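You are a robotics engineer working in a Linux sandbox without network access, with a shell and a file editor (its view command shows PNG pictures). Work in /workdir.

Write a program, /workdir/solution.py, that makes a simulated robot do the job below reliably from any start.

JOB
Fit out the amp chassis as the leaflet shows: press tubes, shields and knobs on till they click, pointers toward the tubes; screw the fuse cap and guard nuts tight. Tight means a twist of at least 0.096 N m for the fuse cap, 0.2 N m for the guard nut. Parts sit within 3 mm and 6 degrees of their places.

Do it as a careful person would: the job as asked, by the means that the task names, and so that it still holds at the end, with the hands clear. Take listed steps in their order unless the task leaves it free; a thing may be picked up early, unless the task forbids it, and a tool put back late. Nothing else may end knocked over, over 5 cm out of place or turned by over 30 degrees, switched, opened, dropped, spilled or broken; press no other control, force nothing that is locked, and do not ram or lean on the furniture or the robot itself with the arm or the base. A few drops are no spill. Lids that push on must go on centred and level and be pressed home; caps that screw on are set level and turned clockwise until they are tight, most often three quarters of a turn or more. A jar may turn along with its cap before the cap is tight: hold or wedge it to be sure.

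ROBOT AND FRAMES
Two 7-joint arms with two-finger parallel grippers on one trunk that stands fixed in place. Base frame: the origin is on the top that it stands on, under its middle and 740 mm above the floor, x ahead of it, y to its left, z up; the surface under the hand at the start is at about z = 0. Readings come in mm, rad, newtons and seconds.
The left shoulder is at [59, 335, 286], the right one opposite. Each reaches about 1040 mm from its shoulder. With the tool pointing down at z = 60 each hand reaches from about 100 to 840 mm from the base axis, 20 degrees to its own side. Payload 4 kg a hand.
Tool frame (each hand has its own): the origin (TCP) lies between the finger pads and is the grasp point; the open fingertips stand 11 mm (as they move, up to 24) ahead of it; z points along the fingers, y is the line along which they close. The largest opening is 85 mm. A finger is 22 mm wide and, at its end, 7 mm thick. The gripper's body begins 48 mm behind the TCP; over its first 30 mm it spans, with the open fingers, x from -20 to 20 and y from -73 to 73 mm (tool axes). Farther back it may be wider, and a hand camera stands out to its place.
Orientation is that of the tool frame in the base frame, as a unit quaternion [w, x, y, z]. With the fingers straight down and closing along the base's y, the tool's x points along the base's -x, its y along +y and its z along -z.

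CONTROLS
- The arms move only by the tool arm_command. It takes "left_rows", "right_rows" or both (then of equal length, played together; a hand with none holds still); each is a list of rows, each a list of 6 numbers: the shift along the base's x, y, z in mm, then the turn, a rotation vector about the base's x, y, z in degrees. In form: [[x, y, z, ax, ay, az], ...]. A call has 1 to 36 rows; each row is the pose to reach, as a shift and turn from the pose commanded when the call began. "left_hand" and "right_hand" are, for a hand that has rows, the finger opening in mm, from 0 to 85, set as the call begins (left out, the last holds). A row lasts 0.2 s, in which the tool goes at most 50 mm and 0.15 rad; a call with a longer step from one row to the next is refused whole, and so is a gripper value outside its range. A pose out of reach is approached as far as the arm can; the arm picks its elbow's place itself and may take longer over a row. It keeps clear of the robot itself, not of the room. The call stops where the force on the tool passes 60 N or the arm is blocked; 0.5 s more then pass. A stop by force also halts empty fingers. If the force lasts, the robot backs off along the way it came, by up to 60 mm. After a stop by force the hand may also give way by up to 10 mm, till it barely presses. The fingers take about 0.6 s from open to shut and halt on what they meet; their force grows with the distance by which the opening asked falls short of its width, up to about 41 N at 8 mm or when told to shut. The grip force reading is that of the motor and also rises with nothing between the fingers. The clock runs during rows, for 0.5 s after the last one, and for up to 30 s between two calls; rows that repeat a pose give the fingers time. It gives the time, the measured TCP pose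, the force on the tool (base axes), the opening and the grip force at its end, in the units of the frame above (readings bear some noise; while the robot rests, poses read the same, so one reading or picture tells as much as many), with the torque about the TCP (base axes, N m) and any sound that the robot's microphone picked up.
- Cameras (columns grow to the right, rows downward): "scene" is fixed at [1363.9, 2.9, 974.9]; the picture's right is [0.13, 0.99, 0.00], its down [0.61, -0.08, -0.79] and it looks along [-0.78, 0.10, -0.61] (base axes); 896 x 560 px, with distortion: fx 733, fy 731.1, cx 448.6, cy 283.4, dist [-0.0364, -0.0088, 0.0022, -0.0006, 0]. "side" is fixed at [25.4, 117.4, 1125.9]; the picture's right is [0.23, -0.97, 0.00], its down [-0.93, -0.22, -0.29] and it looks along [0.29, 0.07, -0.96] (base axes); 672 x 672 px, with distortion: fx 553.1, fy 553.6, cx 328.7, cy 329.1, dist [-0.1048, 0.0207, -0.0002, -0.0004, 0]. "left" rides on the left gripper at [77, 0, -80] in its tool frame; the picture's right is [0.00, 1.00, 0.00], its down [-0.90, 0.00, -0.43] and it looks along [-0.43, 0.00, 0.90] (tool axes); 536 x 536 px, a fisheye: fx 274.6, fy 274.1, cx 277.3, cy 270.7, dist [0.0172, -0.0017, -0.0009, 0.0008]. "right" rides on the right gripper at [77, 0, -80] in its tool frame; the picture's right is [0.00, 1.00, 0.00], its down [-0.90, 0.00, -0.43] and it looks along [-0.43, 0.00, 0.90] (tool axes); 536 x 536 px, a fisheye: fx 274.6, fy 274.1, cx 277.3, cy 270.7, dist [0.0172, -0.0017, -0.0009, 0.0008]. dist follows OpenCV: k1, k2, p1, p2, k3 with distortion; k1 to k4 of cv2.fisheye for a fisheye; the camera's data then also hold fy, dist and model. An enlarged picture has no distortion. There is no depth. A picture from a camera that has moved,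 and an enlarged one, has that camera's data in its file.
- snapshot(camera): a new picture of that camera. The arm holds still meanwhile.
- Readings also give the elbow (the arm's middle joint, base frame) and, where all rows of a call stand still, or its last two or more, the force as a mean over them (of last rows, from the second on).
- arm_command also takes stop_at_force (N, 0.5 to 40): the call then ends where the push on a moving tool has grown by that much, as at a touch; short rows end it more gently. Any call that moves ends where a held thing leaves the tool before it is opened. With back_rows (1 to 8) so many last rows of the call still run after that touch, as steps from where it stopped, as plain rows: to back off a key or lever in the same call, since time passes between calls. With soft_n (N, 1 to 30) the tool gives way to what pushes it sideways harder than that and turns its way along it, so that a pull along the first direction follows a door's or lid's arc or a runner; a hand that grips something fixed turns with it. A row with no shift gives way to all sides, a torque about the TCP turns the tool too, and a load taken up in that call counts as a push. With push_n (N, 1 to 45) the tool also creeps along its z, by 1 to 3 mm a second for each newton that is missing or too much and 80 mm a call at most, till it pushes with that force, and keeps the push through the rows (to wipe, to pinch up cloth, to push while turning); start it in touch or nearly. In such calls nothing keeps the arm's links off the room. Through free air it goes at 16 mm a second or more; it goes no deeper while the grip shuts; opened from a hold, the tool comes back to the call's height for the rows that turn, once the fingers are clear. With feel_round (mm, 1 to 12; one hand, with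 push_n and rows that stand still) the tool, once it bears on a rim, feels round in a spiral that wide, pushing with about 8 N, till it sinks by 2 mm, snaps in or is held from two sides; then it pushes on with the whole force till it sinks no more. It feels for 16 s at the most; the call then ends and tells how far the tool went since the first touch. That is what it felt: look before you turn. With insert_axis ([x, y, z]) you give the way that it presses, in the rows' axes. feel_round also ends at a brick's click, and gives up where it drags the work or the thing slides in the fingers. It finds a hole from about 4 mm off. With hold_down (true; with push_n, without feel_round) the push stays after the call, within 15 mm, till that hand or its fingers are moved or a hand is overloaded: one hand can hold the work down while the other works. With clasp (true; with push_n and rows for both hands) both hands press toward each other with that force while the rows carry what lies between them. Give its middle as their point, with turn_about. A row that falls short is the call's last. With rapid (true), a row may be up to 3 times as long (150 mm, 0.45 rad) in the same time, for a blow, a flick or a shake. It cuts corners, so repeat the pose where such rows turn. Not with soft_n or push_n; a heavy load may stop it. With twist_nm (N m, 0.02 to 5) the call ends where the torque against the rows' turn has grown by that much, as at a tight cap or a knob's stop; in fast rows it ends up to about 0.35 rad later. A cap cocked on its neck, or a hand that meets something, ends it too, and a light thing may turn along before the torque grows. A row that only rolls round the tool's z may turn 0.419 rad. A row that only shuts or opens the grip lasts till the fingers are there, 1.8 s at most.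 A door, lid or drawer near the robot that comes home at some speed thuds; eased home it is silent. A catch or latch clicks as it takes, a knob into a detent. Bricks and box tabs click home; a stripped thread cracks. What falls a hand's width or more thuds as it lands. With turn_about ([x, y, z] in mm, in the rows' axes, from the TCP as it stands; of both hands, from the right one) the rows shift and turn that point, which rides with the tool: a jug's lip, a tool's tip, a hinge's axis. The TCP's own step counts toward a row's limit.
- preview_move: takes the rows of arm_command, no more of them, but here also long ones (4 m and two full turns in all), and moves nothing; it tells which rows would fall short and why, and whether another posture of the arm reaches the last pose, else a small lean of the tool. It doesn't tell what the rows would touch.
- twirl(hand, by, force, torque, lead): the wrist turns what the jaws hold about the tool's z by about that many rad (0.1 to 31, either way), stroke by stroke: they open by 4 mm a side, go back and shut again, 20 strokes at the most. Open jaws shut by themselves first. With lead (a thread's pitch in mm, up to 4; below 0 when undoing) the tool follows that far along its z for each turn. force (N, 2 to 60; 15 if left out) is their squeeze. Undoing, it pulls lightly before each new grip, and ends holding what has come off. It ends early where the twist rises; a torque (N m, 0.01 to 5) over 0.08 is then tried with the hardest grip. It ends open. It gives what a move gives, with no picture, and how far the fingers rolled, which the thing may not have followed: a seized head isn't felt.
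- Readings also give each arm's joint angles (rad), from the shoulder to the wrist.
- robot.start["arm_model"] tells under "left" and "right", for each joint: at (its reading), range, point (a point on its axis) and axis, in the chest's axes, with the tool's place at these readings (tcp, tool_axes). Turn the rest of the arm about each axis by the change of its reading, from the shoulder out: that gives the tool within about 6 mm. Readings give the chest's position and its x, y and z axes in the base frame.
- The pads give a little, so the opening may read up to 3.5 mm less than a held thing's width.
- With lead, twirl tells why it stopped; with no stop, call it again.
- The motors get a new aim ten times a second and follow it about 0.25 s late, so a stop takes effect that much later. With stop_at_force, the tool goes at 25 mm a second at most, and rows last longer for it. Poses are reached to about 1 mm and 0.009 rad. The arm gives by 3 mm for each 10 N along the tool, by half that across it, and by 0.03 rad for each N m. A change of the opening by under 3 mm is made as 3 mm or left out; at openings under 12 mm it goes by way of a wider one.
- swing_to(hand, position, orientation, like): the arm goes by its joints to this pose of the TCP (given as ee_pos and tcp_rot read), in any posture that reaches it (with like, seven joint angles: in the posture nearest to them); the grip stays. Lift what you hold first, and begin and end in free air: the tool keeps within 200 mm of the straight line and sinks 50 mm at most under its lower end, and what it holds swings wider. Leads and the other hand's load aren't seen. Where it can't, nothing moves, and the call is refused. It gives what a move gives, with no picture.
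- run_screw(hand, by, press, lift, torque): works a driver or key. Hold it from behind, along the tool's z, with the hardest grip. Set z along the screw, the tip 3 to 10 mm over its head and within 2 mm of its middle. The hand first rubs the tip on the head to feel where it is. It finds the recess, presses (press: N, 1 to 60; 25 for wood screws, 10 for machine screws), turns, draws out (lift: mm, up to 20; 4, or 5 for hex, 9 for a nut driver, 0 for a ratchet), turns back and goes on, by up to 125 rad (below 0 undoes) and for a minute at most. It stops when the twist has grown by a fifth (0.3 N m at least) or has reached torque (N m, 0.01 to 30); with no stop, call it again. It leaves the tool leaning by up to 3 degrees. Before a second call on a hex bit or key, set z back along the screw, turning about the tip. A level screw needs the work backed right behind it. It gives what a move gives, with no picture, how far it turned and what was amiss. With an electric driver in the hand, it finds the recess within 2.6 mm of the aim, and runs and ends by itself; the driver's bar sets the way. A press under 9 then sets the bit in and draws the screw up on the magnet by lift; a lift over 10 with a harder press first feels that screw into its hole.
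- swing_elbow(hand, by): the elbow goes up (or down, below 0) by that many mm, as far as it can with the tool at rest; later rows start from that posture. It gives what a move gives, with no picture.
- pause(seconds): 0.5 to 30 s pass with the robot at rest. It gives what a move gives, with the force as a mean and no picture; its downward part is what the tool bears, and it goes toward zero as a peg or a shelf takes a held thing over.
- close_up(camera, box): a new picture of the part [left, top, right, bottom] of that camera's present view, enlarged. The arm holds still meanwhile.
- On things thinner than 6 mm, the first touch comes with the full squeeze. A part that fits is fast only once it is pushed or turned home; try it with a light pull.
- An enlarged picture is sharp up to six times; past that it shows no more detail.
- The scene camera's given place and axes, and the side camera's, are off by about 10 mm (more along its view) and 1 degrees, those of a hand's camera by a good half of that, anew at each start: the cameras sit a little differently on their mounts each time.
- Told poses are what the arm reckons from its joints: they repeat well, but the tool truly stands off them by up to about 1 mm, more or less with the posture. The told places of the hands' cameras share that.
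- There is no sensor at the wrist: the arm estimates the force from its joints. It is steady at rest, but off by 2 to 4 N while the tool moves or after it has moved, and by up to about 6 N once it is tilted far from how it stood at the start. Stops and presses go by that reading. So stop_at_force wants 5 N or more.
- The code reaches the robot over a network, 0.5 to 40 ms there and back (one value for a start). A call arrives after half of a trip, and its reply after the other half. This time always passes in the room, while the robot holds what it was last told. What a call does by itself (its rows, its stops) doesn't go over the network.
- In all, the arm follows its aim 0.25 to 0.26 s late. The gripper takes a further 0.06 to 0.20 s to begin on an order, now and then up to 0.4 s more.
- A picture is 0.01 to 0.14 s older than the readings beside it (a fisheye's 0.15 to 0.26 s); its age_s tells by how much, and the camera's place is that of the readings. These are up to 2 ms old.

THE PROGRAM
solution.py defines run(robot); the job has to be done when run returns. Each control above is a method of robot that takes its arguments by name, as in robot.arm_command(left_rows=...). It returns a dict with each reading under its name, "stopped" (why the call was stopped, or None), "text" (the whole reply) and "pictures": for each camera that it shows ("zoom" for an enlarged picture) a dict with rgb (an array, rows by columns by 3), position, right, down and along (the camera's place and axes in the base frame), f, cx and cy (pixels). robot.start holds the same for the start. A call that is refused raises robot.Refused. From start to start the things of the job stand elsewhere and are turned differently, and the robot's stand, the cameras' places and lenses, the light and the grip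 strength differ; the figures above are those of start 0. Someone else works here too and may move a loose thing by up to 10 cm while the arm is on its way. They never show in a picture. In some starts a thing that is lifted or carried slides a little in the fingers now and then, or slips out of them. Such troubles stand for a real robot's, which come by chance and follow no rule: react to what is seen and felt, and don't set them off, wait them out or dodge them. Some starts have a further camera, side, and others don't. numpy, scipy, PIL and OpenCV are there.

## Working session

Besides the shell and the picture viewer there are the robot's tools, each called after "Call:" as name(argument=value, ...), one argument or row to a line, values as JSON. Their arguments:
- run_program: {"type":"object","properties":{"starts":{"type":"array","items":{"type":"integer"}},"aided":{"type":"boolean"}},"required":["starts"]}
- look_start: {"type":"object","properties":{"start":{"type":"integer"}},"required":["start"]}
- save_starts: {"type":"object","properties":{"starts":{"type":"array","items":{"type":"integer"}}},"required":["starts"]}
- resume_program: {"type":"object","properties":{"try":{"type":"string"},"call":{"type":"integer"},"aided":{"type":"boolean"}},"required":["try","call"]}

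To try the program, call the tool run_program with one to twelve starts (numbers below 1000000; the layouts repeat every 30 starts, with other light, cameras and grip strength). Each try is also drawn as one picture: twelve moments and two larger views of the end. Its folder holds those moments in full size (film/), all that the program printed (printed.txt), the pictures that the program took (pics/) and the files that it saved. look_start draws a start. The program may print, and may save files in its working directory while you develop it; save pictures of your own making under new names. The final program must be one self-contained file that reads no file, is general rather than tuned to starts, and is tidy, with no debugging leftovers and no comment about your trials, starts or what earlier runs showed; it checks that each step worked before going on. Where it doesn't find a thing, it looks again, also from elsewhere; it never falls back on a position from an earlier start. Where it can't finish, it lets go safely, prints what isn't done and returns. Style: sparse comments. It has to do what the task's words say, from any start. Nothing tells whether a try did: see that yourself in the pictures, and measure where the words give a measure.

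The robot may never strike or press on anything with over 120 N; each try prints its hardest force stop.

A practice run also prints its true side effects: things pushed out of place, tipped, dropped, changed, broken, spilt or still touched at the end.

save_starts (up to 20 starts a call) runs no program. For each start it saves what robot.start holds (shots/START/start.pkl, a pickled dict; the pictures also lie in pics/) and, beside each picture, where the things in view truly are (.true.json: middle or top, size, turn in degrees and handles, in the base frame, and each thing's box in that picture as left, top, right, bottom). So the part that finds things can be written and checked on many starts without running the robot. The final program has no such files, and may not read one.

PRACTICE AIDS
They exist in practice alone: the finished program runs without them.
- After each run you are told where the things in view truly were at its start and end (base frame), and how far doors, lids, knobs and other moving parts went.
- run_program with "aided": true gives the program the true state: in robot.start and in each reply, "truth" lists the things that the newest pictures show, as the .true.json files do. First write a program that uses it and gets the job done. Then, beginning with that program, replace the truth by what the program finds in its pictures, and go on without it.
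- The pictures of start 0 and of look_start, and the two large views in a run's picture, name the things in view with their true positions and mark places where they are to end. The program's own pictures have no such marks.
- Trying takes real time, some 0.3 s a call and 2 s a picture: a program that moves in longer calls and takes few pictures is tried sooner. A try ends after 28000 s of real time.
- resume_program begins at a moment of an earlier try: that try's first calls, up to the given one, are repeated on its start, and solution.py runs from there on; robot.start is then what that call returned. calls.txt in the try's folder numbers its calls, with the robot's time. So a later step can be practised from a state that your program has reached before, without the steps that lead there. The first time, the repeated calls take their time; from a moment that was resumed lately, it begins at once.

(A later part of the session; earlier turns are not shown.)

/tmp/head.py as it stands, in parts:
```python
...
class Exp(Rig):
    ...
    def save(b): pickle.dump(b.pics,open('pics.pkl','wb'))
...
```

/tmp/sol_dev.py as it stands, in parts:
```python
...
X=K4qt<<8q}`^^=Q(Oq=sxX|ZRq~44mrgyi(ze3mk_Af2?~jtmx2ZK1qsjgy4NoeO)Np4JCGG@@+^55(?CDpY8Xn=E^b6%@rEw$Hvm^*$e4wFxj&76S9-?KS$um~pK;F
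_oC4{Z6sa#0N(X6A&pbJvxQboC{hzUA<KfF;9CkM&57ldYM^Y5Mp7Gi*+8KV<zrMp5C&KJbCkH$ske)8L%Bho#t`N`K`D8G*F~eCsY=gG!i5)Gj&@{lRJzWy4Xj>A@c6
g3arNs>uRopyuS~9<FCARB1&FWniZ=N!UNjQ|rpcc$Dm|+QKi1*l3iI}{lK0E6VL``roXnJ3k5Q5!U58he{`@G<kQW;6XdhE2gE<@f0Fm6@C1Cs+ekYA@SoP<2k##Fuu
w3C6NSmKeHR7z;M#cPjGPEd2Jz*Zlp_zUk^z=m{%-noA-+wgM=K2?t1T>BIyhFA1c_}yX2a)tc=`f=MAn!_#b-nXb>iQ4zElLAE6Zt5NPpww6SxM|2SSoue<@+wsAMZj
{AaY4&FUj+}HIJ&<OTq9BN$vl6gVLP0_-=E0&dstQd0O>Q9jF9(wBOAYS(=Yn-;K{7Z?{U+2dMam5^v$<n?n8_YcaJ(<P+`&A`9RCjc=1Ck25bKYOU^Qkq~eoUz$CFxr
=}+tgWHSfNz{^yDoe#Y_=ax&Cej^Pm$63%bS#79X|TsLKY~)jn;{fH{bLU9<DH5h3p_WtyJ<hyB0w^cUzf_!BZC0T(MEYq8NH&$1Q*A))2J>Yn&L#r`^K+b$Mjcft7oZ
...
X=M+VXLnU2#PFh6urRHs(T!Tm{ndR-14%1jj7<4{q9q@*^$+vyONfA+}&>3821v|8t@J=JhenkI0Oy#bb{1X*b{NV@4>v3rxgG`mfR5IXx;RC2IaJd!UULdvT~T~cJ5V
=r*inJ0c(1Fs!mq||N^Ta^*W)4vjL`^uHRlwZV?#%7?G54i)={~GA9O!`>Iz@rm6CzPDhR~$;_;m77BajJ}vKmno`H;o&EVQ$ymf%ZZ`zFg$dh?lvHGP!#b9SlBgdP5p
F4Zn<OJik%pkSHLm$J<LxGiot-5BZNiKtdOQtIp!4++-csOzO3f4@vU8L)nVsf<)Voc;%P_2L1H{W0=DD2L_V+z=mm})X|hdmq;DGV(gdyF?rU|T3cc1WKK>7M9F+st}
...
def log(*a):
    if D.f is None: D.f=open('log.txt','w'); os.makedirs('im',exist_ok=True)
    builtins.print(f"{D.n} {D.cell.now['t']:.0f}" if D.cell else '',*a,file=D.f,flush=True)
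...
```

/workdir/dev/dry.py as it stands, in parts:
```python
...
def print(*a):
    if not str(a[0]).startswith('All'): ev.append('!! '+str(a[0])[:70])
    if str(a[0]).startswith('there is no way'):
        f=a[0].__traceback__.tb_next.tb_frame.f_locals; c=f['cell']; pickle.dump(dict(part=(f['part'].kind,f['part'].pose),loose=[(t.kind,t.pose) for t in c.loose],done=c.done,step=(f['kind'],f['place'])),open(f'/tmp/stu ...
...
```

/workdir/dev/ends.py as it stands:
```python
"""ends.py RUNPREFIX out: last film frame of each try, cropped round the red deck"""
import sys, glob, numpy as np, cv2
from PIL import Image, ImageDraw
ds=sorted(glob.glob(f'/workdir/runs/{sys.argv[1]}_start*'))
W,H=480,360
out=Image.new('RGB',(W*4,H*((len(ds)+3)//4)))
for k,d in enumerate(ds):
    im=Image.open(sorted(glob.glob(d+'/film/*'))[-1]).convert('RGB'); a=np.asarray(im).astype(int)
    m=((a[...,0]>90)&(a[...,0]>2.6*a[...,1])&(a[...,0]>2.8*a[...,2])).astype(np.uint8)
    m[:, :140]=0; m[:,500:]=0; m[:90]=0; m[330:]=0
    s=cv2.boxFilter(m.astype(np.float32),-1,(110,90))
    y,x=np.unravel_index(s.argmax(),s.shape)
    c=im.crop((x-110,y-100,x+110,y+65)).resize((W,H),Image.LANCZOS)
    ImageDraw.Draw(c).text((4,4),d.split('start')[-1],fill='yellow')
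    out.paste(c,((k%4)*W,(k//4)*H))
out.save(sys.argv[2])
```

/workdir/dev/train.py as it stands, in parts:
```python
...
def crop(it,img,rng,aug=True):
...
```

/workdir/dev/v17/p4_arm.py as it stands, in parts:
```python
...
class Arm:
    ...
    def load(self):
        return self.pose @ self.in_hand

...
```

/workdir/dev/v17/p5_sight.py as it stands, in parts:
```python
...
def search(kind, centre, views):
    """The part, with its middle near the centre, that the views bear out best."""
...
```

Call:
run_program(
  starts=[1111,1116,1122,1123,1124,1126,1127,1128,1129,1131,1132,1137],
)

```text
start 1111: the program ran to its end; ended at 2945 s after 1194 calls; force stops 0; side effects: none; picture: runs/032_start1111/film.png
truly, at the start (base frame, mm): amp chassis middle [325.0, -80.0, 66.0], turned -90.0 degrees; tube guard middle [365.0, -482.0, 66.0], turned 0.0 degrees; fuse middle [395.0, -355.0, 24.0], turned -90.0 degrees; rectifier tube middle [392.0, 265.0, 62.0], turned -90.0 degrees; power tube middle [539.0, 303.0, 16.0], turned -33.0 degrees; power tube middle [392.0, 200.0, 57.0], turned -90.0 degrees; guard nut middle [496.0, -363.0, 15.0], turned -104.0 degrees; guard nut middle [515.0, -409.0, 12.0], turned -56.0 degrees; preamp tube middle [325.0, 330.0, 47.0], turned -90.0 degrees; preamp tube middle [421.0, 381.0, 10.0], turned 82.0 degrees; preamp tube middle [269.0, 146.0, 10.0], turned -104.0 degrees; tube shield middle [271.0, 336.0, 24.0], turned -19.0 degrees; tube shield middle [165.0, 271.0, 16.0], turned -19.0 degrees; tube shield middle [181.0, 205.0, 16.0], turned -87.0 degrees; fuse cap middle [444.0, -303.0, 12.0], turned -179.0 degrees; pointer knob middle [239.0, -345.0, 19.0], turned 66.0 degrees
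truly, at the end (base frame, mm): amp chassis middle [325.0, -80.0, 66.0], turned -90.0 degrees; tube guard middle [383.0, -18.0, 112.0], turned 90.0 degrees; fuse middle [253.0, -240.0, 70.0], turned -110.0 degrees; rectifier tube middle [383.0, -70.0, 107.0], turned -140.0 degrees; power tube middle [383.0, 34.0, 102.0], turned 38.0 degrees; power tube middle [383.0, -18.0, 102.0], turned -120.0 degrees; guard nut middle [383.0, 104.0, 63.0], turned 0.0 degrees; guard nut middle [383.0, -140.0, 63.0], turned 34.0 degrees; preamp tube middle [309.0, -35.0, 85.0], turned -159.0 degrees; preamp tube middle [309.0, 85.0, 85.0], turned 128.0 degrees; preamp tube middle [309.0, 25.0, 85.0], turned 15.0 degrees; tube shield middle [309.0, -35.0, 86.0], turned 118.0 degrees; tube shield middle [309.0, 85.0, 86.0], turned 60.0 degrees; tube shield middle [309.0, 25.0, 86.0], turned 174.0 degrees; fuse cap middle [253.0, -240.0, 80.0], turned 35.0 degrees; pointer knob middle [249.0, -95.0, 69.0], turned -91.0 degrees
the guard nut slipped out of the fingers
the guard nut slipped out of the fingers
All parts are fitted.

start 1116: the program ran to its end; ended at 2273 s after 917 calls; force stops 0; side effects: none; picture: runs/032_start1116/film.png
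truly, at the start (base frame, mm): amp chassis middle [325.0, -80.0, 66.0], turned -90.0 degrees; tube guard middle [365.0, -482.0, 66.0], turned 0.0 degrees; fuse middle [395.0, -355.0, 24.0], turned -90.0 degrees; rectifier tube middle [460.0, 191.0, 17.0], turned -16.0 degrees; power tube middle [461.0, 251.0, 20.0], turned -48.0 degrees; power tube middle [478.0, 310.0, 16.0], turned 90.0 degrees; guard nut middle [491.0, -330.0, 15.0], turned -59.0 degrees; guard nut middle [505.0, -426.0, 15.0], turned 13.0 degrees; preamp tube middle [333.0, 378.0, 10.0], turned 86.0 degrees; preamp tube middle [323.0, 143.0, 10.0], turned -83.0 degrees; preamp tube middle [494.0, 370.0, 10.0], turned -76.0 degrees; tube shield middle [227.0, 348.0, 24.0], turned -96.0 degrees; tube shield middle [75.0, 205.0, 16.0], turned -159.0 degrees; tube shield middle [190.0, 206.0, 16.0], turned 62.0 degrees; fuse cap middle [398.0, -391.0, 20.0], turned -3.0 degrees; pointer knob middle [180.0, -356.0, 11.0], turned 96.0 degrees
truly, at the end (base frame, mm): amp chassis middle [325.0, -80.0, 66.0], turned -90.0 degrees; tube guard middle [383.0, -17.0, 112.0], turned 90.0 degrees; fuse middle [253.0, -240.0, 70.0], turned -105.0 degrees; rectifier tube middle [383.0, -70.0, 107.0], turned -84.0 degrees; power tube middle [383.0, 34.0, 102.0], turned 97.0 degrees; power tube middle [383.0, -18.0, 102.0], turned -23.0 degrees; guard nut middle [383.0, -140.0, 63.0], turned -76.0 degrees; guard nut middle [383.0, 104.0, 63.0], turned 128.0 degrees; preamp tube middle [309.0, -35.0, 85.0], turned -89.0 degrees; preamp tube middle [309.0, 85.0, 85.0], turned -60.0 degrees; preamp tube middle [309.0, 25.0, 85.0], turned 149.0 degrees; tube shield middle [309.0, 85.0, 86.0], turned 37.0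 degrees; tube shield middle [309.0, 25.0, 86.0], turned 165.0 degrees; tube shield middle [309.0, -35.0, 86.0], turned -150.0 degrees; fuse cap middle [253.0, -240.0, 80.0], turned 72.0 degrees; pointer knob middle [249.0, -30.0, 69.0], turned -90.0 degrees
All parts are fitted.

start 1122: the program ran to its end; ended at 2690 s after 1038 calls; force stops 0; side effects: none; picture: runs/032_start1122/film.png
truly, at the start (base frame, mm): amp chassis middle [335.0, 118.0, 66.0], turned -90.0 degrees; tube guard middle [365.0, -282.0, 66.0], turned 0.0 degrees; fuse middle [395.0, -155.0, 24.0], turned -90.0 degrees; rectifier tube middle [463.0, 530.0, 18.0], turned 7.0 degrees; power tube middle [474.0, 405.0, 16.0], turned 4.0 degrees; power tube middle [392.0, 400.0, 57.0], turned -90.0 degrees; guard nut middle [500.0, -128.0, 15.0], turned -177.0 degrees; guard nut middle [420.0, -210.0, 15.0], turned -19.0 degrees; preamp tube middle [272.0, 575.0, 10.0], turned 90.0 degrees; preamp tube middle [325.0, 465.0, 47.0], turned -90.0 degrees; preamp tube middle [287.0, 379.0, 18.0], turned -177.0 degrees; tube shield middle [146.0, 573.0, 16.0], turned -142.0 degrees; tube shield middle [163.0, 474.0, 16.0], turned -77.0 degrees; tube shield middle [240.0, 347.0, 16.0], turned -83.0 degrees; fuse cap middle [346.0, -105.0, 12.0], turned 180.0 degrees; pointer knob middle [198.0, -174.0, 11.0], turned -35.0 degrees
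truly, at the end (base frame, mm): amp chassis middle [335.0, 118.0, 66.0], turned -90.0 degrees; tube guard middle [395.0, 178.0, 112.0], turned 90.0 degrees; rectifier tube middle [393.0, 128.0, 107.0], turned 151.0 degrees; power tube middle [394.0, 232.0, 102.0], turned 157.0 degrees; power tube middle [393.0, 180.0, 102.0], turned -121.0 degrees; guard nut middle [393.0, 58.0, 63.0], turned 174.0 degrees; guard nut middle [394.0, 302.0, 63.0], turned -31.0 degrees; preamp tube middle [320.0, 283.0, 85.0], turned 119.0 degrees; preamp tube middle [319.0, 163.0, 85.0], turned 149.0 degrees; preamp tube middle [320.0, 223.0, 85.0], turned -38.0 degrees; tube shield middle [320.0, 223.0, 86.0], turned -127.0 degrees; tube shield middle [319.0, 163.0, 86.0], turned -151.0 degrees; tube shield middle [320.0, 283.0, 86.0], turned -17.0 degrees; fuse cap middle [263.0, -42.0, 80.0], turned -41.0 degrees; pointer knob middle [260.0, 168.0, 69.0], turned -89.0 degrees; pointer knob middle [259.0, 38.0, 69.0], turned -91.0 degrees
the guard slipped out of the fingers
All parts are fitted.

start 1123: the program ran to its end; ended at 2755 s after 1072 calls; force stops 0; side effects: none; picture: runs/032_start1123/film.png
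truly, at the start (base frame, mm): amp chassis middle [279.0, -31.0, 66.0], turned -90.0 degrees; tube guard middle [420.0, -441.0, 63.0], turned -2.0 degrees; fuse middle [345.0, -305.0, 24.0], turned -90.0 degrees; rectifier tube middle [335.0, 316.0, 62.0], turned -89.0 degrees; power tube middle [369.0, 430.0, 16.0], turned 87.0 degrees; power tube middle [336.0, 251.0, 57.0], turned -89.0 degrees; guard nut middle [243.0, -431.0, 15.0], turned -169.0 degrees; guard nut middle [443.0, -305.0, 15.0], turned -42.0 degrees; preamp tube middle [213.0, 420.0, 18.0], turned -7.0 degrees; preamp tube middle [487.0, 310.0, 10.0], turned 159.0 degrees; preamp tube middle [267.0, 193.0, 10.0], turned -83.0 degrees; tube shield middle [170.0, 370.0, 24.0], turned 63.0 degrees; tube shield middle [173.0, 305.0, 24.0], turned 72.0 degrees; tube shield middle [185.0, 244.0, 24.0], turned 31.0 degrees; fuse cap middle [379.0, -381.0, 20.0], turned 167.0 degrees; pointer knob middle [127.0, -269.0, 11.0], turned -112.0 degrees
truly, at the end (base frame, mm): amp chassis middle [279.0, -31.0, 66.0], turned -90.0 degrees; tube guard middle [337.0, 30.0, 112.0], turned 90.0 degrees; fuse middle [207.0, -192.0, 70.0], turned -121.0 degrees; rectifier tube middle [337.0, -22.0, 107.0], turned -165.0 degrees; power tube middle [338.0, 82.0, 102.0], turned 90.0 degrees; power tube middle [338.0, 30.0, 102.0], turned -120.0 degrees; guard nut middle [337.0, -92.0, 63.0], turned 176.0 degrees; guard nut middle [338.0, 152.0, 63.0], turned 0.0 degrees; preamp tube middle [264.0, 14.0, 85.0], turned 105.0 degrees; preamp tube middle [264.0, 74.0, 85.0], turned -89.0 degrees; preamp tube middle [264.0, 134.0, 85.0], turned 46.0 degrees; tube shield middle [264.0, 74.0, 86.0], turned 156.0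 degrees; tube shield middle [264.0, 14.0, 86.0], turned -143.0 degrees; tube shield middle [264.0, 134.0, 86.0], turned 172.0 degrees; fuse cap middle [207.0, -191.0, 80.0], turned 122.0 degrees; pointer knob middle [204.0, 19.0, 69.0], turned -90.0 degrees
All parts are fitted.

start 1124: the program ran to its end; ended at 2100 s after 841 calls; force stops 0; side effects: none; picture: runs/032_start1124/film.png
truly, at the start (base frame, mm): amp chassis middle [344.0, -71.0, 66.0], turned -90.0 degrees; tube guard middle [342.0, -477.0, 66.0], turned -3.0 degrees; fuse middle [395.0, -355.0, 24.0], turned -90.0 degrees; rectifier tube middle [392.0, 265.0, 62.0], turned -90.0 degrees; power tube middle [493.0, 375.0, 16.0], turned -101.0 degrees; power tube middle [472.0, 296.0, 16.0], turned 11.0 degrees; guard nut middle [460.0, -355.0, 15.0], turned -90.0 degrees; guard nut middle [521.0, -401.0, 8.0], turned 162.0 degrees; preamp tube middle [325.0, 330.0, 47.0], turned -90.0 degrees; preamp tube middle [325.0, 265.0, 47.0], turned -90.0 degrees; preamp tube middle [494.0, 208.0, 10.0], turned -174.0 degrees; tube shield middle [276.0, 290.0, 24.0], turned 5.0 degrees; tube shield middle [159.0, 216.0, 16.0], turned -162.0 degrees; tube shield middle [255.0, 187.0, 24.0], turned -104.0 degrees; fuse cap middle [432.0, -394.0, 20.0], turned 84.0 degrees; pointer knob middle [264.0, -329.0, 19.0], turned 19.0 degrees
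truly, at the end (base frame, mm): amp chassis middle [344.0, -71.0, 66.0], turned -90.0 degrees; tube guard middle [402.0, -8.0, 112.0], turned 90.0 degrees; fuse middle [272.0, -231.0, 70.0], turned -60.0 degrees; rectifier tube middle [402.0, -61.0, 107.0], turned -135.0 degrees; power tube middle [402.0, 43.0, 102.0], turned -158.0 degrees; power tube middle [402.0, -9.0, 102.0], turned 143.0 degrees; guard nut middle [402.0, 113.0, 63.0], turned -53.0 degrees; guard nut middle [402.0, -131.0, 63.0], turned 88.0 degrees; preamp tube middle [328.0, 34.0, 85.0], turned -135.0 degrees; preamp tube middle [328.0, -26.0, 85.0], turned -135.0 degrees; preamp tube middle [328.0, 94.0, 85.0], turned 14.0 degrees; tube shield middle [328.0, 94.0, 86.0], turned 43.0 degrees; tube shield middle [328.0, 34.0, 86.0], turned 165.0 degrees; tube shield middle [328.0, -26.0, 86.0], turned 26.0 degrees; fuse cap middle [272.0, -231.0, 80.0], turned 112.0 degrees; pointer knob middle [269.0, -86.0, 69.0], turned -90.0 degrees
All parts are fitted.

start 1126: the program ran to its end; ended at 2422 s after 968 calls; force stops 0; side effects: none; picture: runs/032_start1126/film.png
truly, at the start (base frame, mm): amp chassis middle [325.0, 120.0, 66.0], turned -90.0 degrees; tube guard middle [365.0, -282.0, 66.0], turned 0.0 degrees; fuse middle [395.0, -155.0, 24.0], turned -90.0 degrees; rectifier tube middle [392.0, 465.0, 62.0], turned -90.0 degrees; power tube middle [477.0, 549.0, 16.0], turned 1.0 degrees; power tube middle [392.0, 400.0, 57.0], turned -90.0 degrees; guard nut middle [340.0, -116.0, 10.0], turned 117.0 degrees; guard nut middle [449.0, -206.0, 15.0], turned -7.0 degrees; preamp tube middle [345.0, 582.0, 10.0], turned 94.0 degrees; preamp tube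 middle [319.0, 342.0, 10.0], turned -91.0 degrees; preamp tube middle [495.0, 468.0, 10.0], turned -163.0 degrees; tube shield middle [82.0, 565.0, 16.0], turned -167.0 degrees; tube shield middle [151.0, 457.0, 16.0], turned 32.0 degrees; tube shield middle [255.0, 400.0, 39.0], turned -90.0 degrees; fuse cap middle [506.0, -146.0, 20.0], turned -74.0 degrees; pointer knob middle [181.0, -188.0, 11.0], turned 0.0 degrees
truly, at the end (base frame, mm): amp chassis middle [325.0, 120.0, 66.0], turned -90.0 degrees; tube guard middle [383.0, 181.0, 112.0], turned 90.0 degrees; rectifier tube middle [383.0, 130.0, 107.0], turned -150.0 degrees; power tube middle [383.0, 234.0, 102.0], turned -133.0 degrees; power tube middle [383.0, 182.0, 102.0], turned -120.0 degrees; guard nut middle [383.0, 60.0, 63.0], turned 148.0 degrees; guard nut middle [383.0, 304.0, 63.0], turned -7.0 degrees; preamp tube middle [309.0, 225.0, 85.0], turned 158.0 degrees; preamp tube middle [309.0, 165.0, 85.0], turned -75.0 degrees; preamp tube middle [309.0, 285.0, 85.0], turned 158.0 degrees; tube shield middle [309.0, 225.0, 86.0], turned -120.0 degrees; tube shield middle [309.0, 285.0, 86.0], turned 75.0 degrees; tube shield middle [309.0, 165.0, 86.0], turned -135.0 degrees; fuse cap middle [253.0, -40.0, 80.0], turned -44.0 degrees; pointer knob middle [250.0, 170.0, 69.0], turned -91.0 degrees; pointer knob middle [250.0, 105.0, 69.0], turned -89.0 degrees
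All parts are fitted.

start 1127: the program ran to its end; ended at 2656 s after 1088 calls; force stops 0; side effects: none; picture: runs/032_start1127/film.png
truly, at the start (base frame, mm): amp chassis middle [346.0, -80.0, 66.0], turned -95.0 degrees; tube guard middle [365.0, -482.0, 66.0], turned 0.0 degrees; fuse middle [395.0, -355.0, 24.0], turned -90.0 degrees; rectifier tube middle [394.0, 261.0, 62.0], turned -88.0 degrees; power tube middle [516.0, 360.0, 19.0], turned -179.0 degrees; power tube middle [396.0, 196.0, 57.0], turned -88.0 degrees; guard nut middle [428.0, -358.0, 15.0], turned 1.0 degrees; guard nut middle [523.0, -404.0, 12.0], turned 88.0 degrees; preamp tube middle [350.0, 371.0, 10.0], turned 93.0 degrees; preamp tube middle [520.0, 181.0, 10.0], turned -11.0 degrees; preamp tube middle [329.0, 194.0, 47.0], turned -88.0 degrees; tube shield middle [224.0, 354.0, 24.0], turned 159.0 degrees; tube shield middle [114.0, 220.0, 16.0], turned 138.0 degrees; tube shield middle [271.0, 213.0, 24.0], turned 5.0 degrees; fuse cap middle [517.0, -325.0, 16.0], turned 40.0 degrees; pointer knob middle [283.0, -418.0, 19.0], turned 128.0 degrees
truly, at the end (base frame, mm): amp chassis middle [347.0, -80.0, 66.0], turned -96.0 degrees; tube guard middle [410.0, -25.0, 112.0], turned 84.0 degrees; fuse middle [260.0, -233.0, 70.0], turned -66.0 degrees; rectifier tube middle [405.0, -76.0, 107.0], turned -76.0 degrees; power tube middle [415.0, 28.0, 102.0], turned 84.0 degrees; power tube middle [410.0, -24.0, 102.0], turned -104.0 degrees; guard nut middle [422.0, 97.0, 63.0], turned 52.0 degrees; guard nut middle [399.0, -146.0, 63.0], turned 101.0 degrees; preamp tube middle [347.0, 85.0, 85.0], turned 137.0 degrees; preamp tube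 middle [341.0, 26.0, 85.0], turned 152.0 degrees; preamp tube middle [335.0, -34.0, 85.0], turned -154.0 degrees; tube shield middle [335.0, -34.0, 86.0], turned 169.0 degrees; tube shield middle [347.0, 85.0, 86.0], turned 116.0 degrees; tube shield middle [341.0, 26.0, 86.0], turned 136.0 degrees; fuse cap middle [260.0, -233.0, 80.0], turned 152.0 degrees; pointer knob middle [270.0, -88.0, 69.0], turned -95.0 degrees
the power tube does not go into its seat
the shield slipped out of the fingers
the shield slipped out of the fingers
All parts are fitted.

start 1128: the program ran to its end; ended at 2975 s after 1186 calls; force stops 0; side effects: none; picture: runs/032_start1128/film.png
truly, at the start (base frame, mm): amp chassis middle [275.0, 70.0, 66.0], turned -90.0 degrees; tube guard middle [315.0, -332.0, 66.0], turned 0.0 degrees; fuse middle [345.0, -205.0, 24.0], turned -90.0 degrees; rectifier tube middle [417.0, 340.0, 17.0], turned -25.0 degrees; power tube middle [346.0, 411.0, 57.0], turned -167.0 degrees; power tube middle [345.0, 473.0, 57.0], turned -114.0 degrees; guard nut middle [378.0, -199.0, 15.0], turned 24.0 degrees; guard nut middle [410.0, -262.0, 15.0], turned -90.0 degrees; preamp tube middle [348.0, 525.0, 10.0], turned -91.0 degrees; preamp tube middle [245.0, 533.0, 10.0], turned 88.0 degrees; preamp tube middle [223.0, 292.0, 10.0], turned -94.0 degrees; tube shield middle [231.0, 444.0, 24.0], turned -6.0 degrees; tube shield middle [164.0, 431.0, 23.0], turned 163.0 degrees; tube shield middle [176.0, 374.0, 24.0], turned -16.0 degrees; fuse cap middle [345.0, -262.0, 20.0], turned -90.0 degrees; pointer knob middle [258.0, -156.0, 13.0], turned -167.0 degrees
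truly, at the end (base frame, mm): amp chassis middle [275.0, 70.0, 66.0], turned -90.0 degrees; tube guard middle [333.0, 131.0, 112.0], turned 90.0 degrees; fuse middle [203.0, -90.0, 70.0], turned -60.0 degrees; rectifier tube middle [333.0, 80.0, 107.0], turned -74.0 degrees; power tube middle [333.0, 132.0, 102.0], turned 148.0 degrees; power tube middle [333.0, 184.0, 102.0], turned -129.0 degrees; guard nut middle [333.0, 254.0, 63.0], turned 49.0 degrees; guard nut middle [333.0, 10.0, 63.0], turned -162.0 degrees; preamp tube middle [259.0, 235.0, 85.0], turned 75.0 degrees; preamp tube middle [259.0, 175.0, 85.0], turned -172.0 degrees; preamp tube middle [259.0, 115.0, 85.0], turned -67.0 degrees; tube shield middle [259.0, 235.0, 86.0], turned -125.0 degrees; tube shield middle [259.0, 115.0, 86.0], turned -134.0 degrees; tube shield middle [259.0, 175.0, 86.0], turned -112.0 degrees; fuse cap middle [203.0, -90.0, 80.0], turned -45.0 degrees; pointer knob middle [200.0, 120.0, 69.0], turned -91.0 degrees
the preamp tube is not where it was
the fingers missed the knob
the fingers missed the knob
All parts are fitted.

start 1129: the program ran to its end; ended at 2697 s after 1039 calls; force stops 0; side effects: none; picture: runs/032_start1129/film.png
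truly, at the start (base frame, mm): amp chassis middle [275.0, -30.0, 66.0], turned -90.0 degrees; tube guard middle [315.0, -432.0, 66.0], turned 0.0 degrees; fuse middle [345.0, -305.0, 24.0], turned -90.0 degrees; rectifier tube middle [342.0, 315.0, 62.0], turned -90.0 degrees; power tube middle [478.0, 323.0, 16.0], turned 177.0 degrees; power tube middle [380.0, 196.0, 16.0], turned -85.0 degrees; guard nut middle [450.0, -280.0, 15.0], turned 176.0 degrees; guard nut middle [299.0, -266.0, 9.0], turned -7.0 degrees; preamp tube middle [275.0, 380.0, 47.0], turned -90.0 degrees; preamp tube middle [278.0, 432.0, 10.0], turned 89.0 degrees; preamp tube middle [275.0, 197.0, 10.0], turned -90.0 degrees; tube shield middle [181.0, 368.0, 24.0], turned 72.0 degrees; tube shield middle [221.0, 302.0, 24.0], turned -15.0 degrees; tube shield middle [130.0, 248.0, 16.0], turned -7.0 degrees; fuse cap middle [439.0, -343.0, 20.0], turned 120.0 degrees; pointer knob middle [184.0, -290.0, 19.0], turned -122.0 degrees
truly, at the end (base frame, mm): amp chassis middle [275.0, -30.0, 66.0], turned -90.0 degrees; tube guard middle [333.0, 32.0, 112.0], turned 90.0 degrees; rectifier tube middle [333.0, -20.0, 107.0], turned -105.0 degrees; power tube middle [333.0, 84.0, 102.0], turned 0.0 degrees; power tube middle [333.0, 32.0, 102.0], turned -38.0 degrees; guard nut middle [333.0, 154.0, 63.0], turned 174.0 degrees; guard nut middle [333.0, -90.0, 63.0], turned 39.0 degrees; preamp tube middle [259.0, 15.0, 85.0], turned 135.0 degrees; preamp tube middle [259.0, 75.0, 85.0], turned 149.0 degrees; preamp tube middle [259.0, 135.0, 85.0], turned 135.0 degrees; tube shield middle [259.0, 15.0, 86.0], turned 158.0 degrees; tube shield middle [259.0, 135.0, 86.0], turned 43.0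 degrees; tube shield middle [259.0, 75.0, 86.0], turned 165.0 degrees; fuse cap middle [203.0, -190.0, 80.0], turned 105.0 degrees; pointer knob middle [200.0, 20.0, 69.0], turned -90.0 degrees; pointer knob middle [199.0, -110.0, 69.0], turned -90.0 degrees
All parts are fitted.

start 1131: the program ran to its end; ended at 2627 s after 1066 calls; force stops 0; side effects: none; picture: runs/032_start1131/film.png
truly, at the start (base frame, mm): amp chassis middle [325.0, -30.0, 66.0], turned -90.0 degrees; tube guard middle [365.0, -432.0, 66.0], turned 0.0 degrees; fuse middle [395.0, -305.0, 24.0], turned -90.0 degrees; rectifier tube middle [496.0, 315.0, 18.0], turned -153.0 degrees; power tube middle [392.0, 380.0, 57.0], turned -90.0 degrees; power tube middle [486.0, 230.0, 16.0], turned 91.0 degrees; guard nut middle [506.0, -346.0, 15.0], turned 15.0 degrees; guard nut middle [335.0, -267.0, 10.0], turned -135.0 degrees; preamp tube middle [480.0, 385.0, 10.0], turned 158.0 degrees; preamp tube middle [288.0, 192.0, 10.0], turned -93.0 degrees; preamp tube middle [357.0, 428.0, 10.0], turned 83.0 degrees; tube shield middle [198.0, 366.0, 21.0], turned 178.0 degrees; tube shield middle [255.0, 315.0, 39.0], turned -90.0 degrees; tube shield middle [183.0, 237.0, 16.0], turned -40.0 degrees; fuse cap middle [437.0, -252.0, 12.0], turned 3.0 degrees; pointer knob middle [246.0, -339.0, 19.0], turned 109.0 degrees
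truly, at the end (base frame, mm): amp chassis middle [325.0, -30.0, 66.0], turned -90.0 degrees; tube guard middle [383.0, 32.0, 112.0], turned 90.0 degrees; rectifier tube middle [383.0, -20.0, 107.0], turned 128.0 degrees; power tube middle [383.0, 32.0, 102.0], turned -135.0 degrees; power tube middle [383.0, 84.0, 102.0], turned -37.0 degrees; guard nut middle [383.0, 154.0, 63.0], turned 81.0 degrees; guard nut middle [383.0, -90.0, 63.0], turned -74.0 degrees; preamp tube middle [309.0, 135.0, 85.0], turned -151.0 degrees; preamp tube middle [309.0, 15.0, 85.0], turned 105.0 degrees; preamp tube middle [309.0, 75.0, 85.0], turned 59.0 degrees; tube shield middle [309.0, 75.0, 86.0], turned -128.0 degrees; tube shield middle [309.0, 15.0, 86.0], turned -119.0 degrees; tube shield middle [309.0, 135.0, 86.0], turned 60.0 degrees; fuse cap middle [253.0, -190.0, 80.0], turned 110.0 degrees; pointer knob middle [250.0, -110.0, 69.0], turned -90.0 degrees; pointer knob middle [250.0, 20.0, 69.0], turned -90.0 degrees
All parts are fitted.

start 1132: the program ran to its end; ended at 2455 s after 984 calls; force stops 0; side effects: none; picture: runs/032_start1132/film.png
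truly, at the start (base frame, mm): amp chassis middle [333.0, -192.0, 66.0], turned -90.0 degrees; tube guard middle [365.0, -582.0, 66.0], turned 0.0 degrees; fuse middle [395.0, -455.0, 24.0], turned -90.0 degrees; rectifier tube middle [398.0, 154.0, 62.0], turned -90.0 degrees; power tube middle [398.0, 219.0, 57.0], turned -90.0 degrees; power tube middle [518.0, 95.0, 16.0], turned 154.0 degrees; guard nut middle [436.0, -457.0, 15.0], turned -67.0 degrees; guard nut middle [509.0, -510.0, 15.0], turned -141.0 degrees; preamp tube middle [359.0, 267.0, 10.0], turned -100.0 degrees; preamp tube middle [535.0, 219.0, 10.0], turned 11.0 degrees; preamp tube middle [352.0, 33.0, 10.0], turned -100.0 degrees; tube shield middle [62.0, 190.0, 16.0], turned 6.0 degrees; tube shield middle [245.0, 144.0, 24.0], turned -42.0 degrees; tube shield middle [259.0, 73.0, 24.0], turned 18.0 degrees; fuse cap middle [539.0, -439.0, 12.0], turned 94.0 degrees; pointer knob middle [169.0, -425.0, 11.0], turned 32.0 degrees
truly, at the end (base frame, mm): amp chassis middle [333.0, -192.0, 66.0], turned -90.0 degrees; tube guard middle [391.0, -129.0, 112.0], turned 91.0 degrees; fuse middle [262.0, -353.0, 70.0], turned -42.0 degrees; rectifier tube middle [391.0, -182.0, 107.0], turned -60.0 degrees; power tube middle [391.0, -130.0, 102.0], turned -119.0 degrees; power tube middle [391.0, -78.0, 102.0], turned 174.0 degrees; guard nut middle [390.0, -8.0, 63.0], turned -123.0 degrees; guard nut middle [392.0, -252.0, 63.0], turned -169.0 degrees; preamp tube middle [317.0, -147.0, 85.0], turned 173.0 degrees; preamp tube middle [316.0, -27.0, 85.0], turned -104.0 degrees; preamp tube middle [317.0, -87.0, 85.0], turned 173.0 degrees; tube shield middle [316.0, -27.0, 86.0],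 turned 151.0 degrees; tube shield middle [317.0, -87.0, 86.0], turned -175.0 degrees; tube shield middle [317.0, -147.0, 86.0], turned 168.0 degrees; fuse cap middle [262.0, -352.0, 80.0], turned 83.0 degrees; pointer knob middle [258.0, -272.0, 69.0], turned -91.0 degrees
All parts are fitted.

start 1137: the program ran to its end; ended at 3246 s after 1287 calls; force stops 0; side effects: none; picture: runs/032_start1137/film.png
truly, at the start (base frame, mm): amp chassis middle [332.0, -93.0, 66.0], turned 88.0 degrees; tube guard middle [375.0, -495.0, 66.0], turned 1.0 degrees; fuse middle [403.0, -368.0, 24.0], turned -89.0 degrees; rectifier tube middle [472.0, 231.0, 20.0], turned 94.0 degrees; power tube middle [437.0, 381.0, 26.0], turned -129.0 degrees; power tube middle [482.0, 294.0, 16.0], turned -15.0 degrees; guard nut middle [468.0, -367.0, 15.0], turned -89.0 degrees; guard nut middle [395.0, -441.0, 15.0], turned -98.0 degrees; preamp tube middle [396.0, 383.0, 10.0], turned 88.0 degrees; preamp tube middle [433.0, 144.0, 10.0], turned -51.0 degrees; preamp tube middle [347.0, 135.0, 10.0], turned -64.0 degrees; tube shield middle [159.0, 307.0, 16.0], turned 39.0 degrees; tube shield middle [192.0, 250.0, 20.0], turned -124.0 degrees; tube shield middle [272.0, 182.0, 24.0], turned 169.0 degrees; fuse cap middle [545.0, -424.0, 12.0], turned -95.0 degrees; pointer knob middle [172.0, -327.0, 11.0], turned -138.0 degrees
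truly, at the end (base frame, mm): amp chassis middle [332.0, -94.0, 66.0], turned 88.0 degrees; tube guard middle [272.0, -154.0, 112.0], turned 88.0 degrees; fuse middle [409.0, 65.0, 70.0], turned -29.0 degrees; rectifier tube middle [274.0, -102.0, 107.0], turned -78.0 degrees; power tube middle [273.0, -154.0, 102.0], turned 47.0 degrees; power tube middle [271.0, -206.0, 102.0], turned -132.0 degrees; guard nut middle [269.0, -276.0, 63.0], turned -125.0 degrees; guard nut middle [276.0, -32.0, 63.0], turned -14.0 degrees; preamp tube middle [347.0, -139.0, 85.0], turned 74.0 degrees; preamp tube middle [346.0, -199.0, 85.0], turned 21.0 degrees; preamp tube middle [344.0, -259.0, 85.0], turned -151.0 degrees; tube shield middle [344.0, -259.0, 86.0], turned 82.0 degrees; tube shield middle [346.0, -199.0, 86.0], turned 6.0 degrees; tube shield middle [347.0, -139.0, 86.0], turned 50.0 degrees; fuse cap middle [409.0, 65.0, 80.0], turned -28.0 degrees; pointer knob middle [407.0, -146.0, 69.0], turned 89.0 degrees
the shield slipped out of the fingers
the shield slipped out of the fingers
the fuse cap slipped out of the fingers
the fingers missed the knob
All parts are fitted.
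```

```bash
cd /workdir; cmp solution.py dev/v17/solution.py && echo same; python3 dev/ends.py 032 view/ends032.png; ls runs/032_start1122/pics | sort -n | tail -8; tail -12 runs/032_start1122/calls.txt
```

```text
same
1079_zoom.json
1079_zoom.png
1097_zoom.json
1097_zoom.png
1102_zoom.json
1102_zoom.png
1104_zoom.json
1104_zoom.png
1025 2663.1 s close_up
1026 2665.1 s swing_to
1027 2669.4 s swing_to
1028 2673.7 s swing_to
1029 2673.7 s close_up
1030 2676.8 s swing_to
1031 2676.8 s close_up
1032 2678.5 s swing_to
1033 2681.3 s swing_to
1034 2684.3 s swing_to
1035 2687.1 s swing_to
1036 2690.0 s swing_to
```

View /workdir/view/ends032.png

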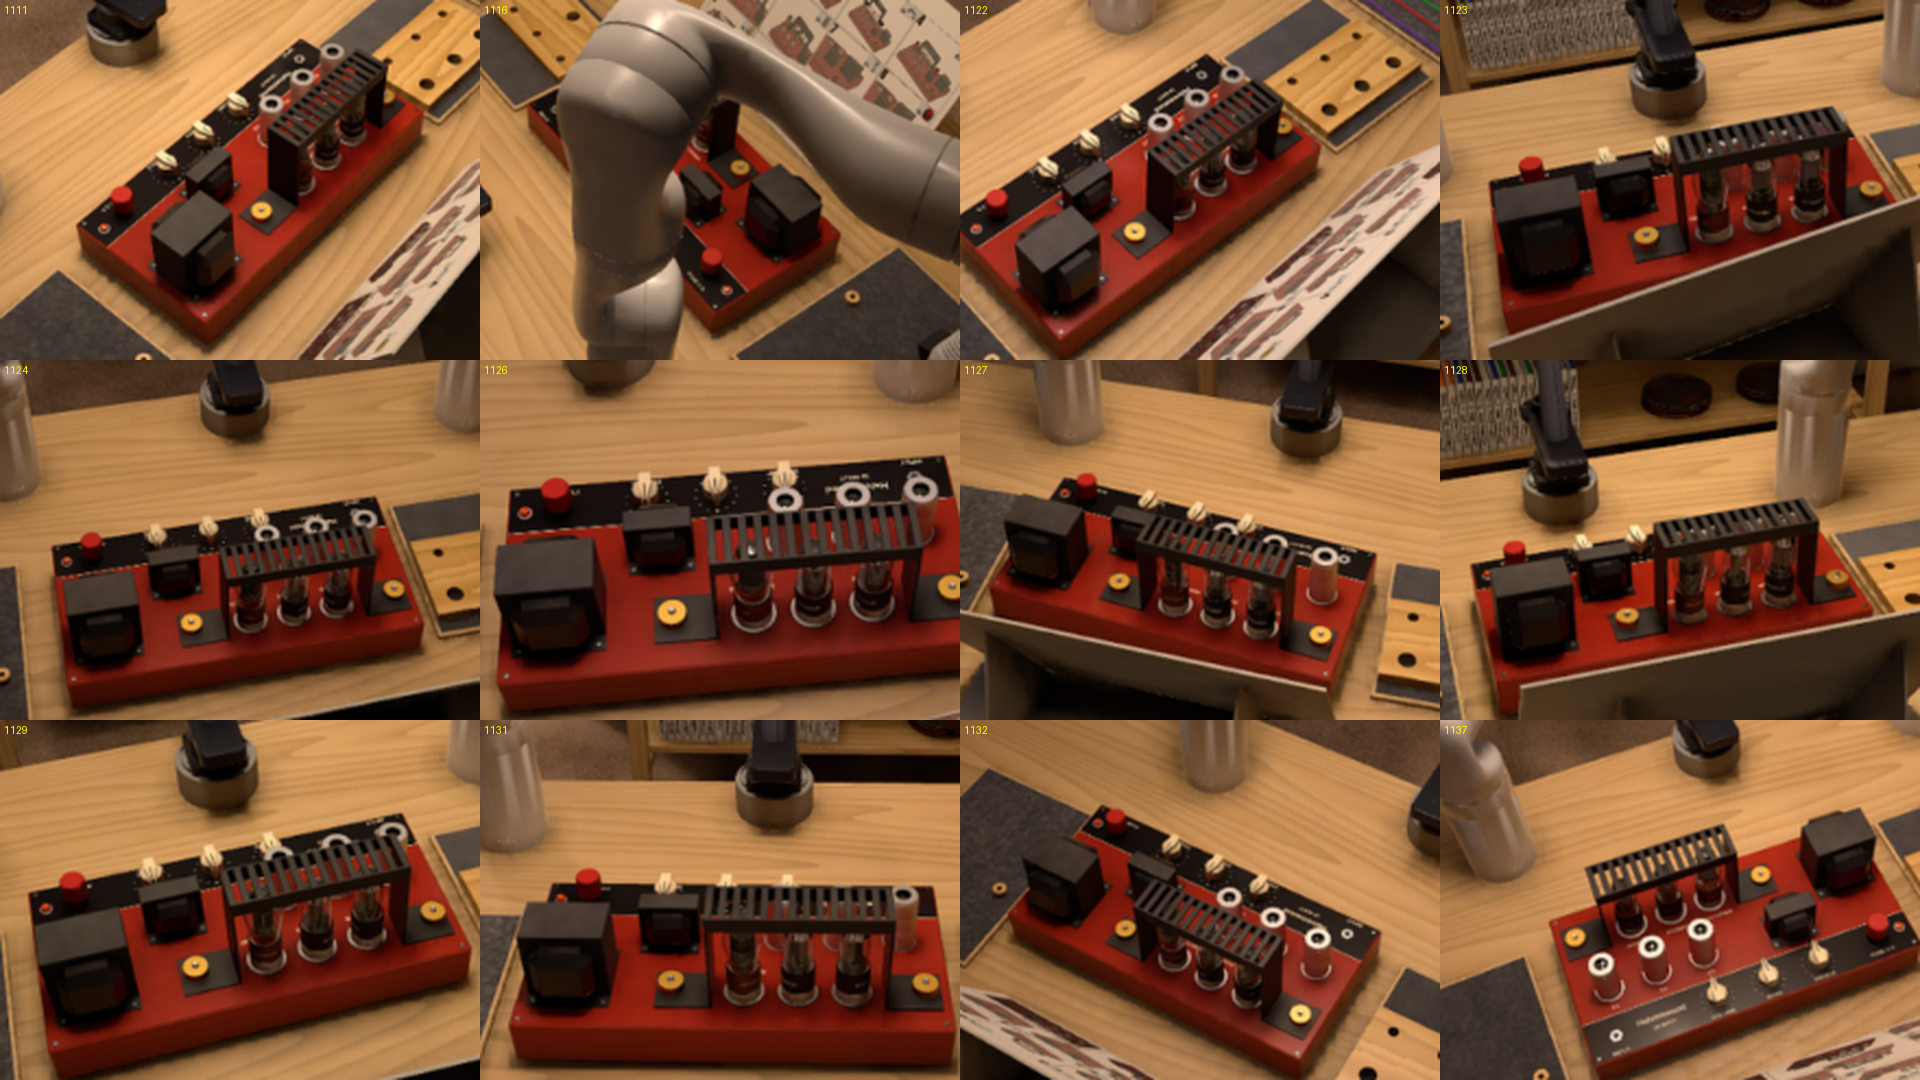

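```bash
cd /workdir; python3 - <<'E'
import json,glob,numpy as np
from PIL import Image, ImageDraw
def pics(s):
    fs=sorted(glob.glob(f'runs/032_start{s}/pics/*_zoom.json'),key=lambda f:int(f.split('/')[-1].split('_')[0]))
    return [(f[:-5]+'.png',json.load(open(f))) for f in fs]
def proj(j,p):
    d=np.array(p)-j['position']; X=np.array([d@np.array(j[k]) for k in('right','down','along')]); return j['cx']+j['f']*X[0]/X[2], j['cy']+j['f']*X[1]/X[2], X[2]
out=Image.new('RGB',(1600,1200)); k=0
def put(im,label):
    global k
    im=im.resize((400,400),Image.LANCZOS); ImageDraw.Draw(im).text((4,4),label,fill='yellow'); out.paste(im,((k%4)*400,(k//4)*400)); k+=1
for s in (1116,1123,1128):
    P=pics(s); put(Image.open(P[-1][0]).convert('RGB'),f'{s} last')
P=pics(1116); put(Image.open(P[-2][0]).convert('RGB'),'1116 last but one')
rows=[[],[]]
for s,h in {1122:(263,-42,72),1126:(253,-40,72),1129:(203,-190,72),1131:(253,-190,72)}.items():
    seen=[]
    for f,j in pics(s)[-110:]:
        u,v,z=proj(j,h); im=Image.open(f)
        if 225<z<400 and abs(u-im.width/2)<im.width*.06 and abs(v-im.height/2)<im.height*.06: seen.append((f,u,v,j['f']*22/z))
    print(s,[f.split('/')[-1] for f,*_ in seen])
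    for r,i in enumerate((-1,-2)):
        f,u,v,w=seen[i]; rows[r].append((Image.open(f).convert('RGB').crop((int(u-w),int(v-w),int(u+w),int(v+w))),f'{s} {f.split("/")[-1]}'))
for r in rows:
    for im,l in r: put(im,l)
out.save('view/chk032.png')
E
```

```text
1122 ['877_zoom.png', '879_zoom.png', '881_zoom.png']
1126 ['855_zoom.png', '857_zoom.png', '859_zoom.png']
1129 ['891_zoom.png', '893_zoom.png', '895_zoom.png']
1131 ['846_zoom.png', '848_zoom.png', '850_zoom.png']
```

View /workdir/view/chk032.png

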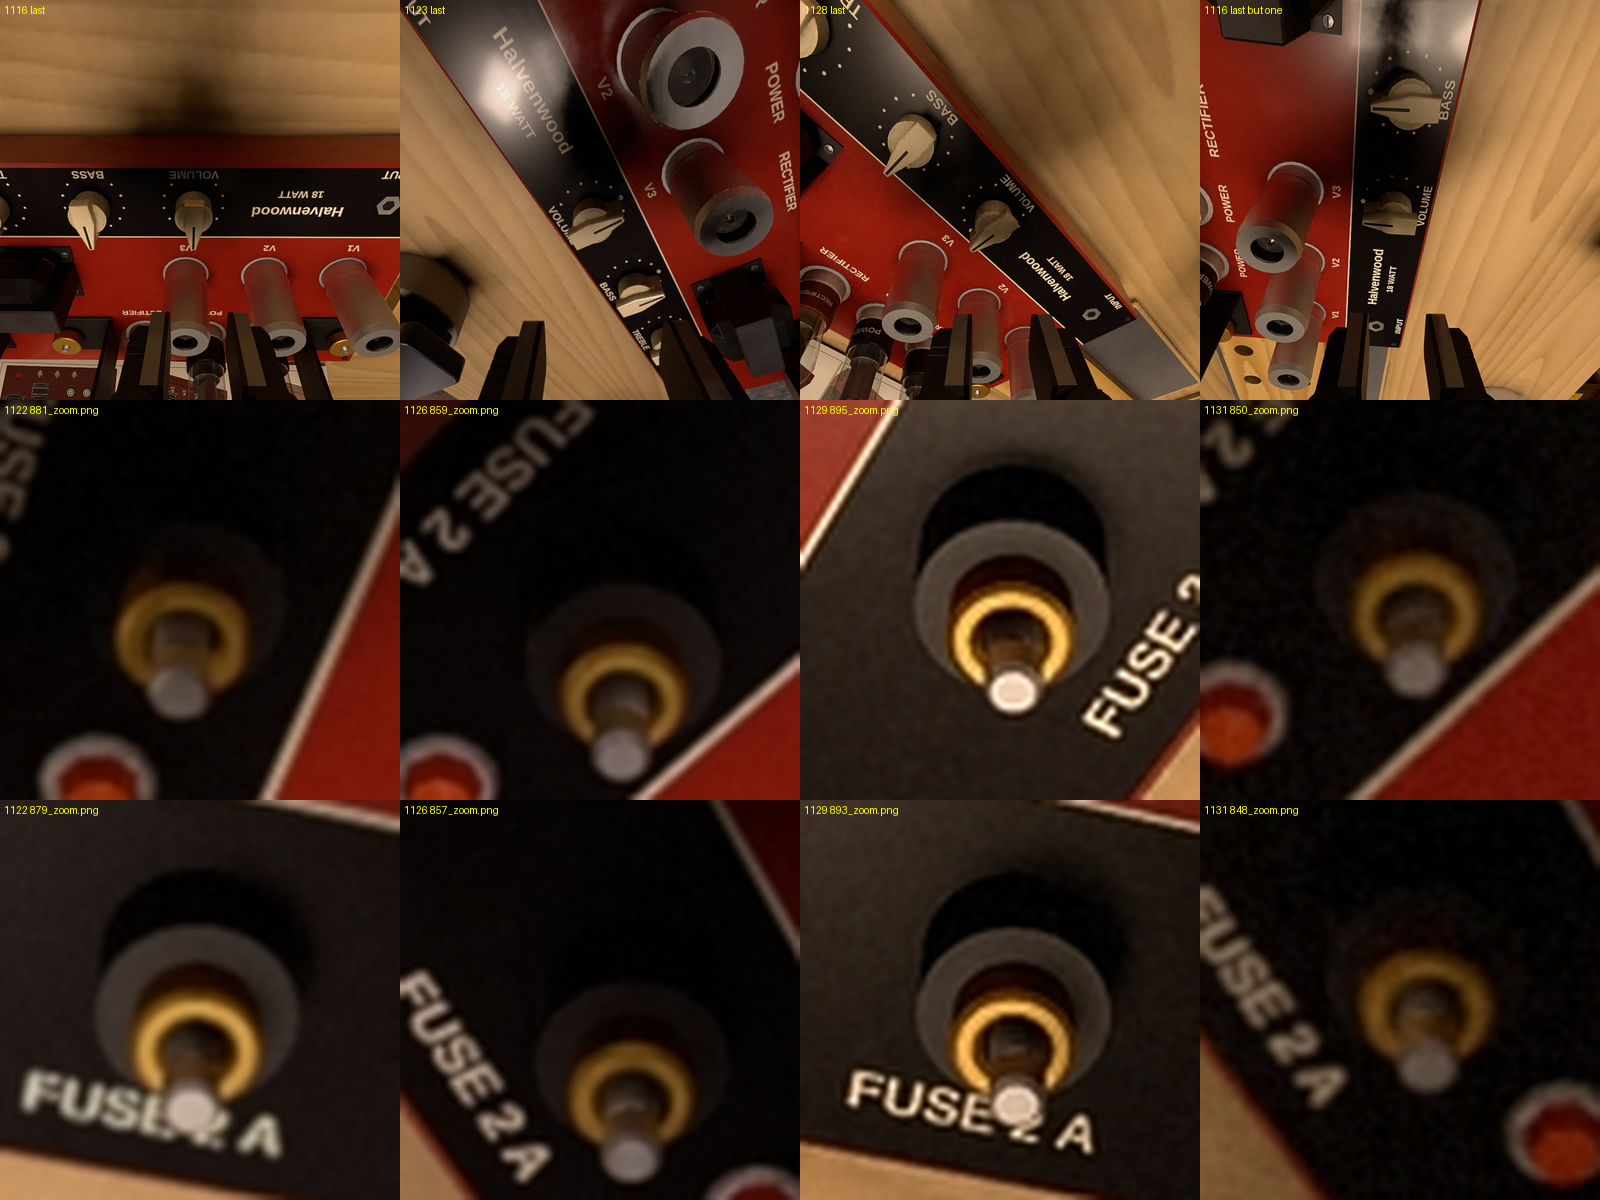

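```bash
cd /workdir; python3 - <<'E'
import glob,re,numpy as np,json
from PIL import Image, ImageDraw
for f in sorted(glob.glob('runs/02[258]_start*/log.txt')):
    E={}
    for l in open(f):
        m=re.search(r'END (.*?) \[(.*?)\] (\S+) (\S+)',l)
        if m: E.setdefault(m[1],[]).append(np.array(m[2].replace(',',' ').split(),float))
    if len(E.get('guard nut',[]))==2 and 'tube guard' in E and all(abs(n[2]-63)<1.5 for n in E['guard nut']): print(np.round(E['tube guard'][0]-np.mean(E['guard nut'],0),1)[:2],end=' ')
print()
fs=sorted(glob.glob('runs/032_start1122/pics/*_zoom.json'),key=lambda f:int(f.split('/')[-1].split('_')[0])); tiles=[]
for f in fs:
    n=int(f.split('/')[-1].split('_')[0]); j=json.load(open(f))
    if not 150<n<620: continue
    for p in ((393,58,56),(393.8,302,56)):
        d=np.array(p)-j['position']; X=np.array([d@np.array(j[k]) for k in('right','down','along')]); im=Image.open(f[:-5]+'.png').convert('RGB')
        u,v,w=j['cx']+j['f']*X[0]/X[2], j['cy']+j['f']*X[1]/X[2], j['f']*34/X[2]
        if X[2]>50 and w<u<im.width-w and w<v<im.height-w:
            t=im.crop((int(u-w),int(v-w),int(u+w),int(v+w))).resize((260,260),Image.LANCZOS).point(lambda x:255*(x/255)**.6); ImageDraw.Draw(t).text((3,3),f'{n} y{p[1]}',fill='yellow'); tiles.append(t)
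print(len(tiles)); out=Image.new('RGB',(260*6,260*((min(len(tiles),24)+5)//6)))
for k,t in enumerate(tiles[:24]): out.paste(t,((k%6)*260,(k//6)*260))
out.save('view/g1122.png')
E
```

```text
[0. 1.] [0. 1.] [-1.  0.] [0. 1.] [0.5 0.5] [ 1. -1.] [-1.  0.] [1. 0.] [ 0. -1.] [0. 0.] [-0.5  0. ] [0. 0.] [1. 1.] [0. 1.] [0. 0.] [-1.  0.] [-1.  0.] [-0.5  0. ] [ 1.  -0.5] [0.5 1. ] [0. 0.] [0. 1.] [1. 0.] [0. 0.] [0. 1.] [0. 1.] [0.5 0. ] [1.5 0. ] [0. 1.] [ 1. -1.] [ 0.  -0.5] [-1.  1.] [0. 0.] [-1.  1.] 
16
```

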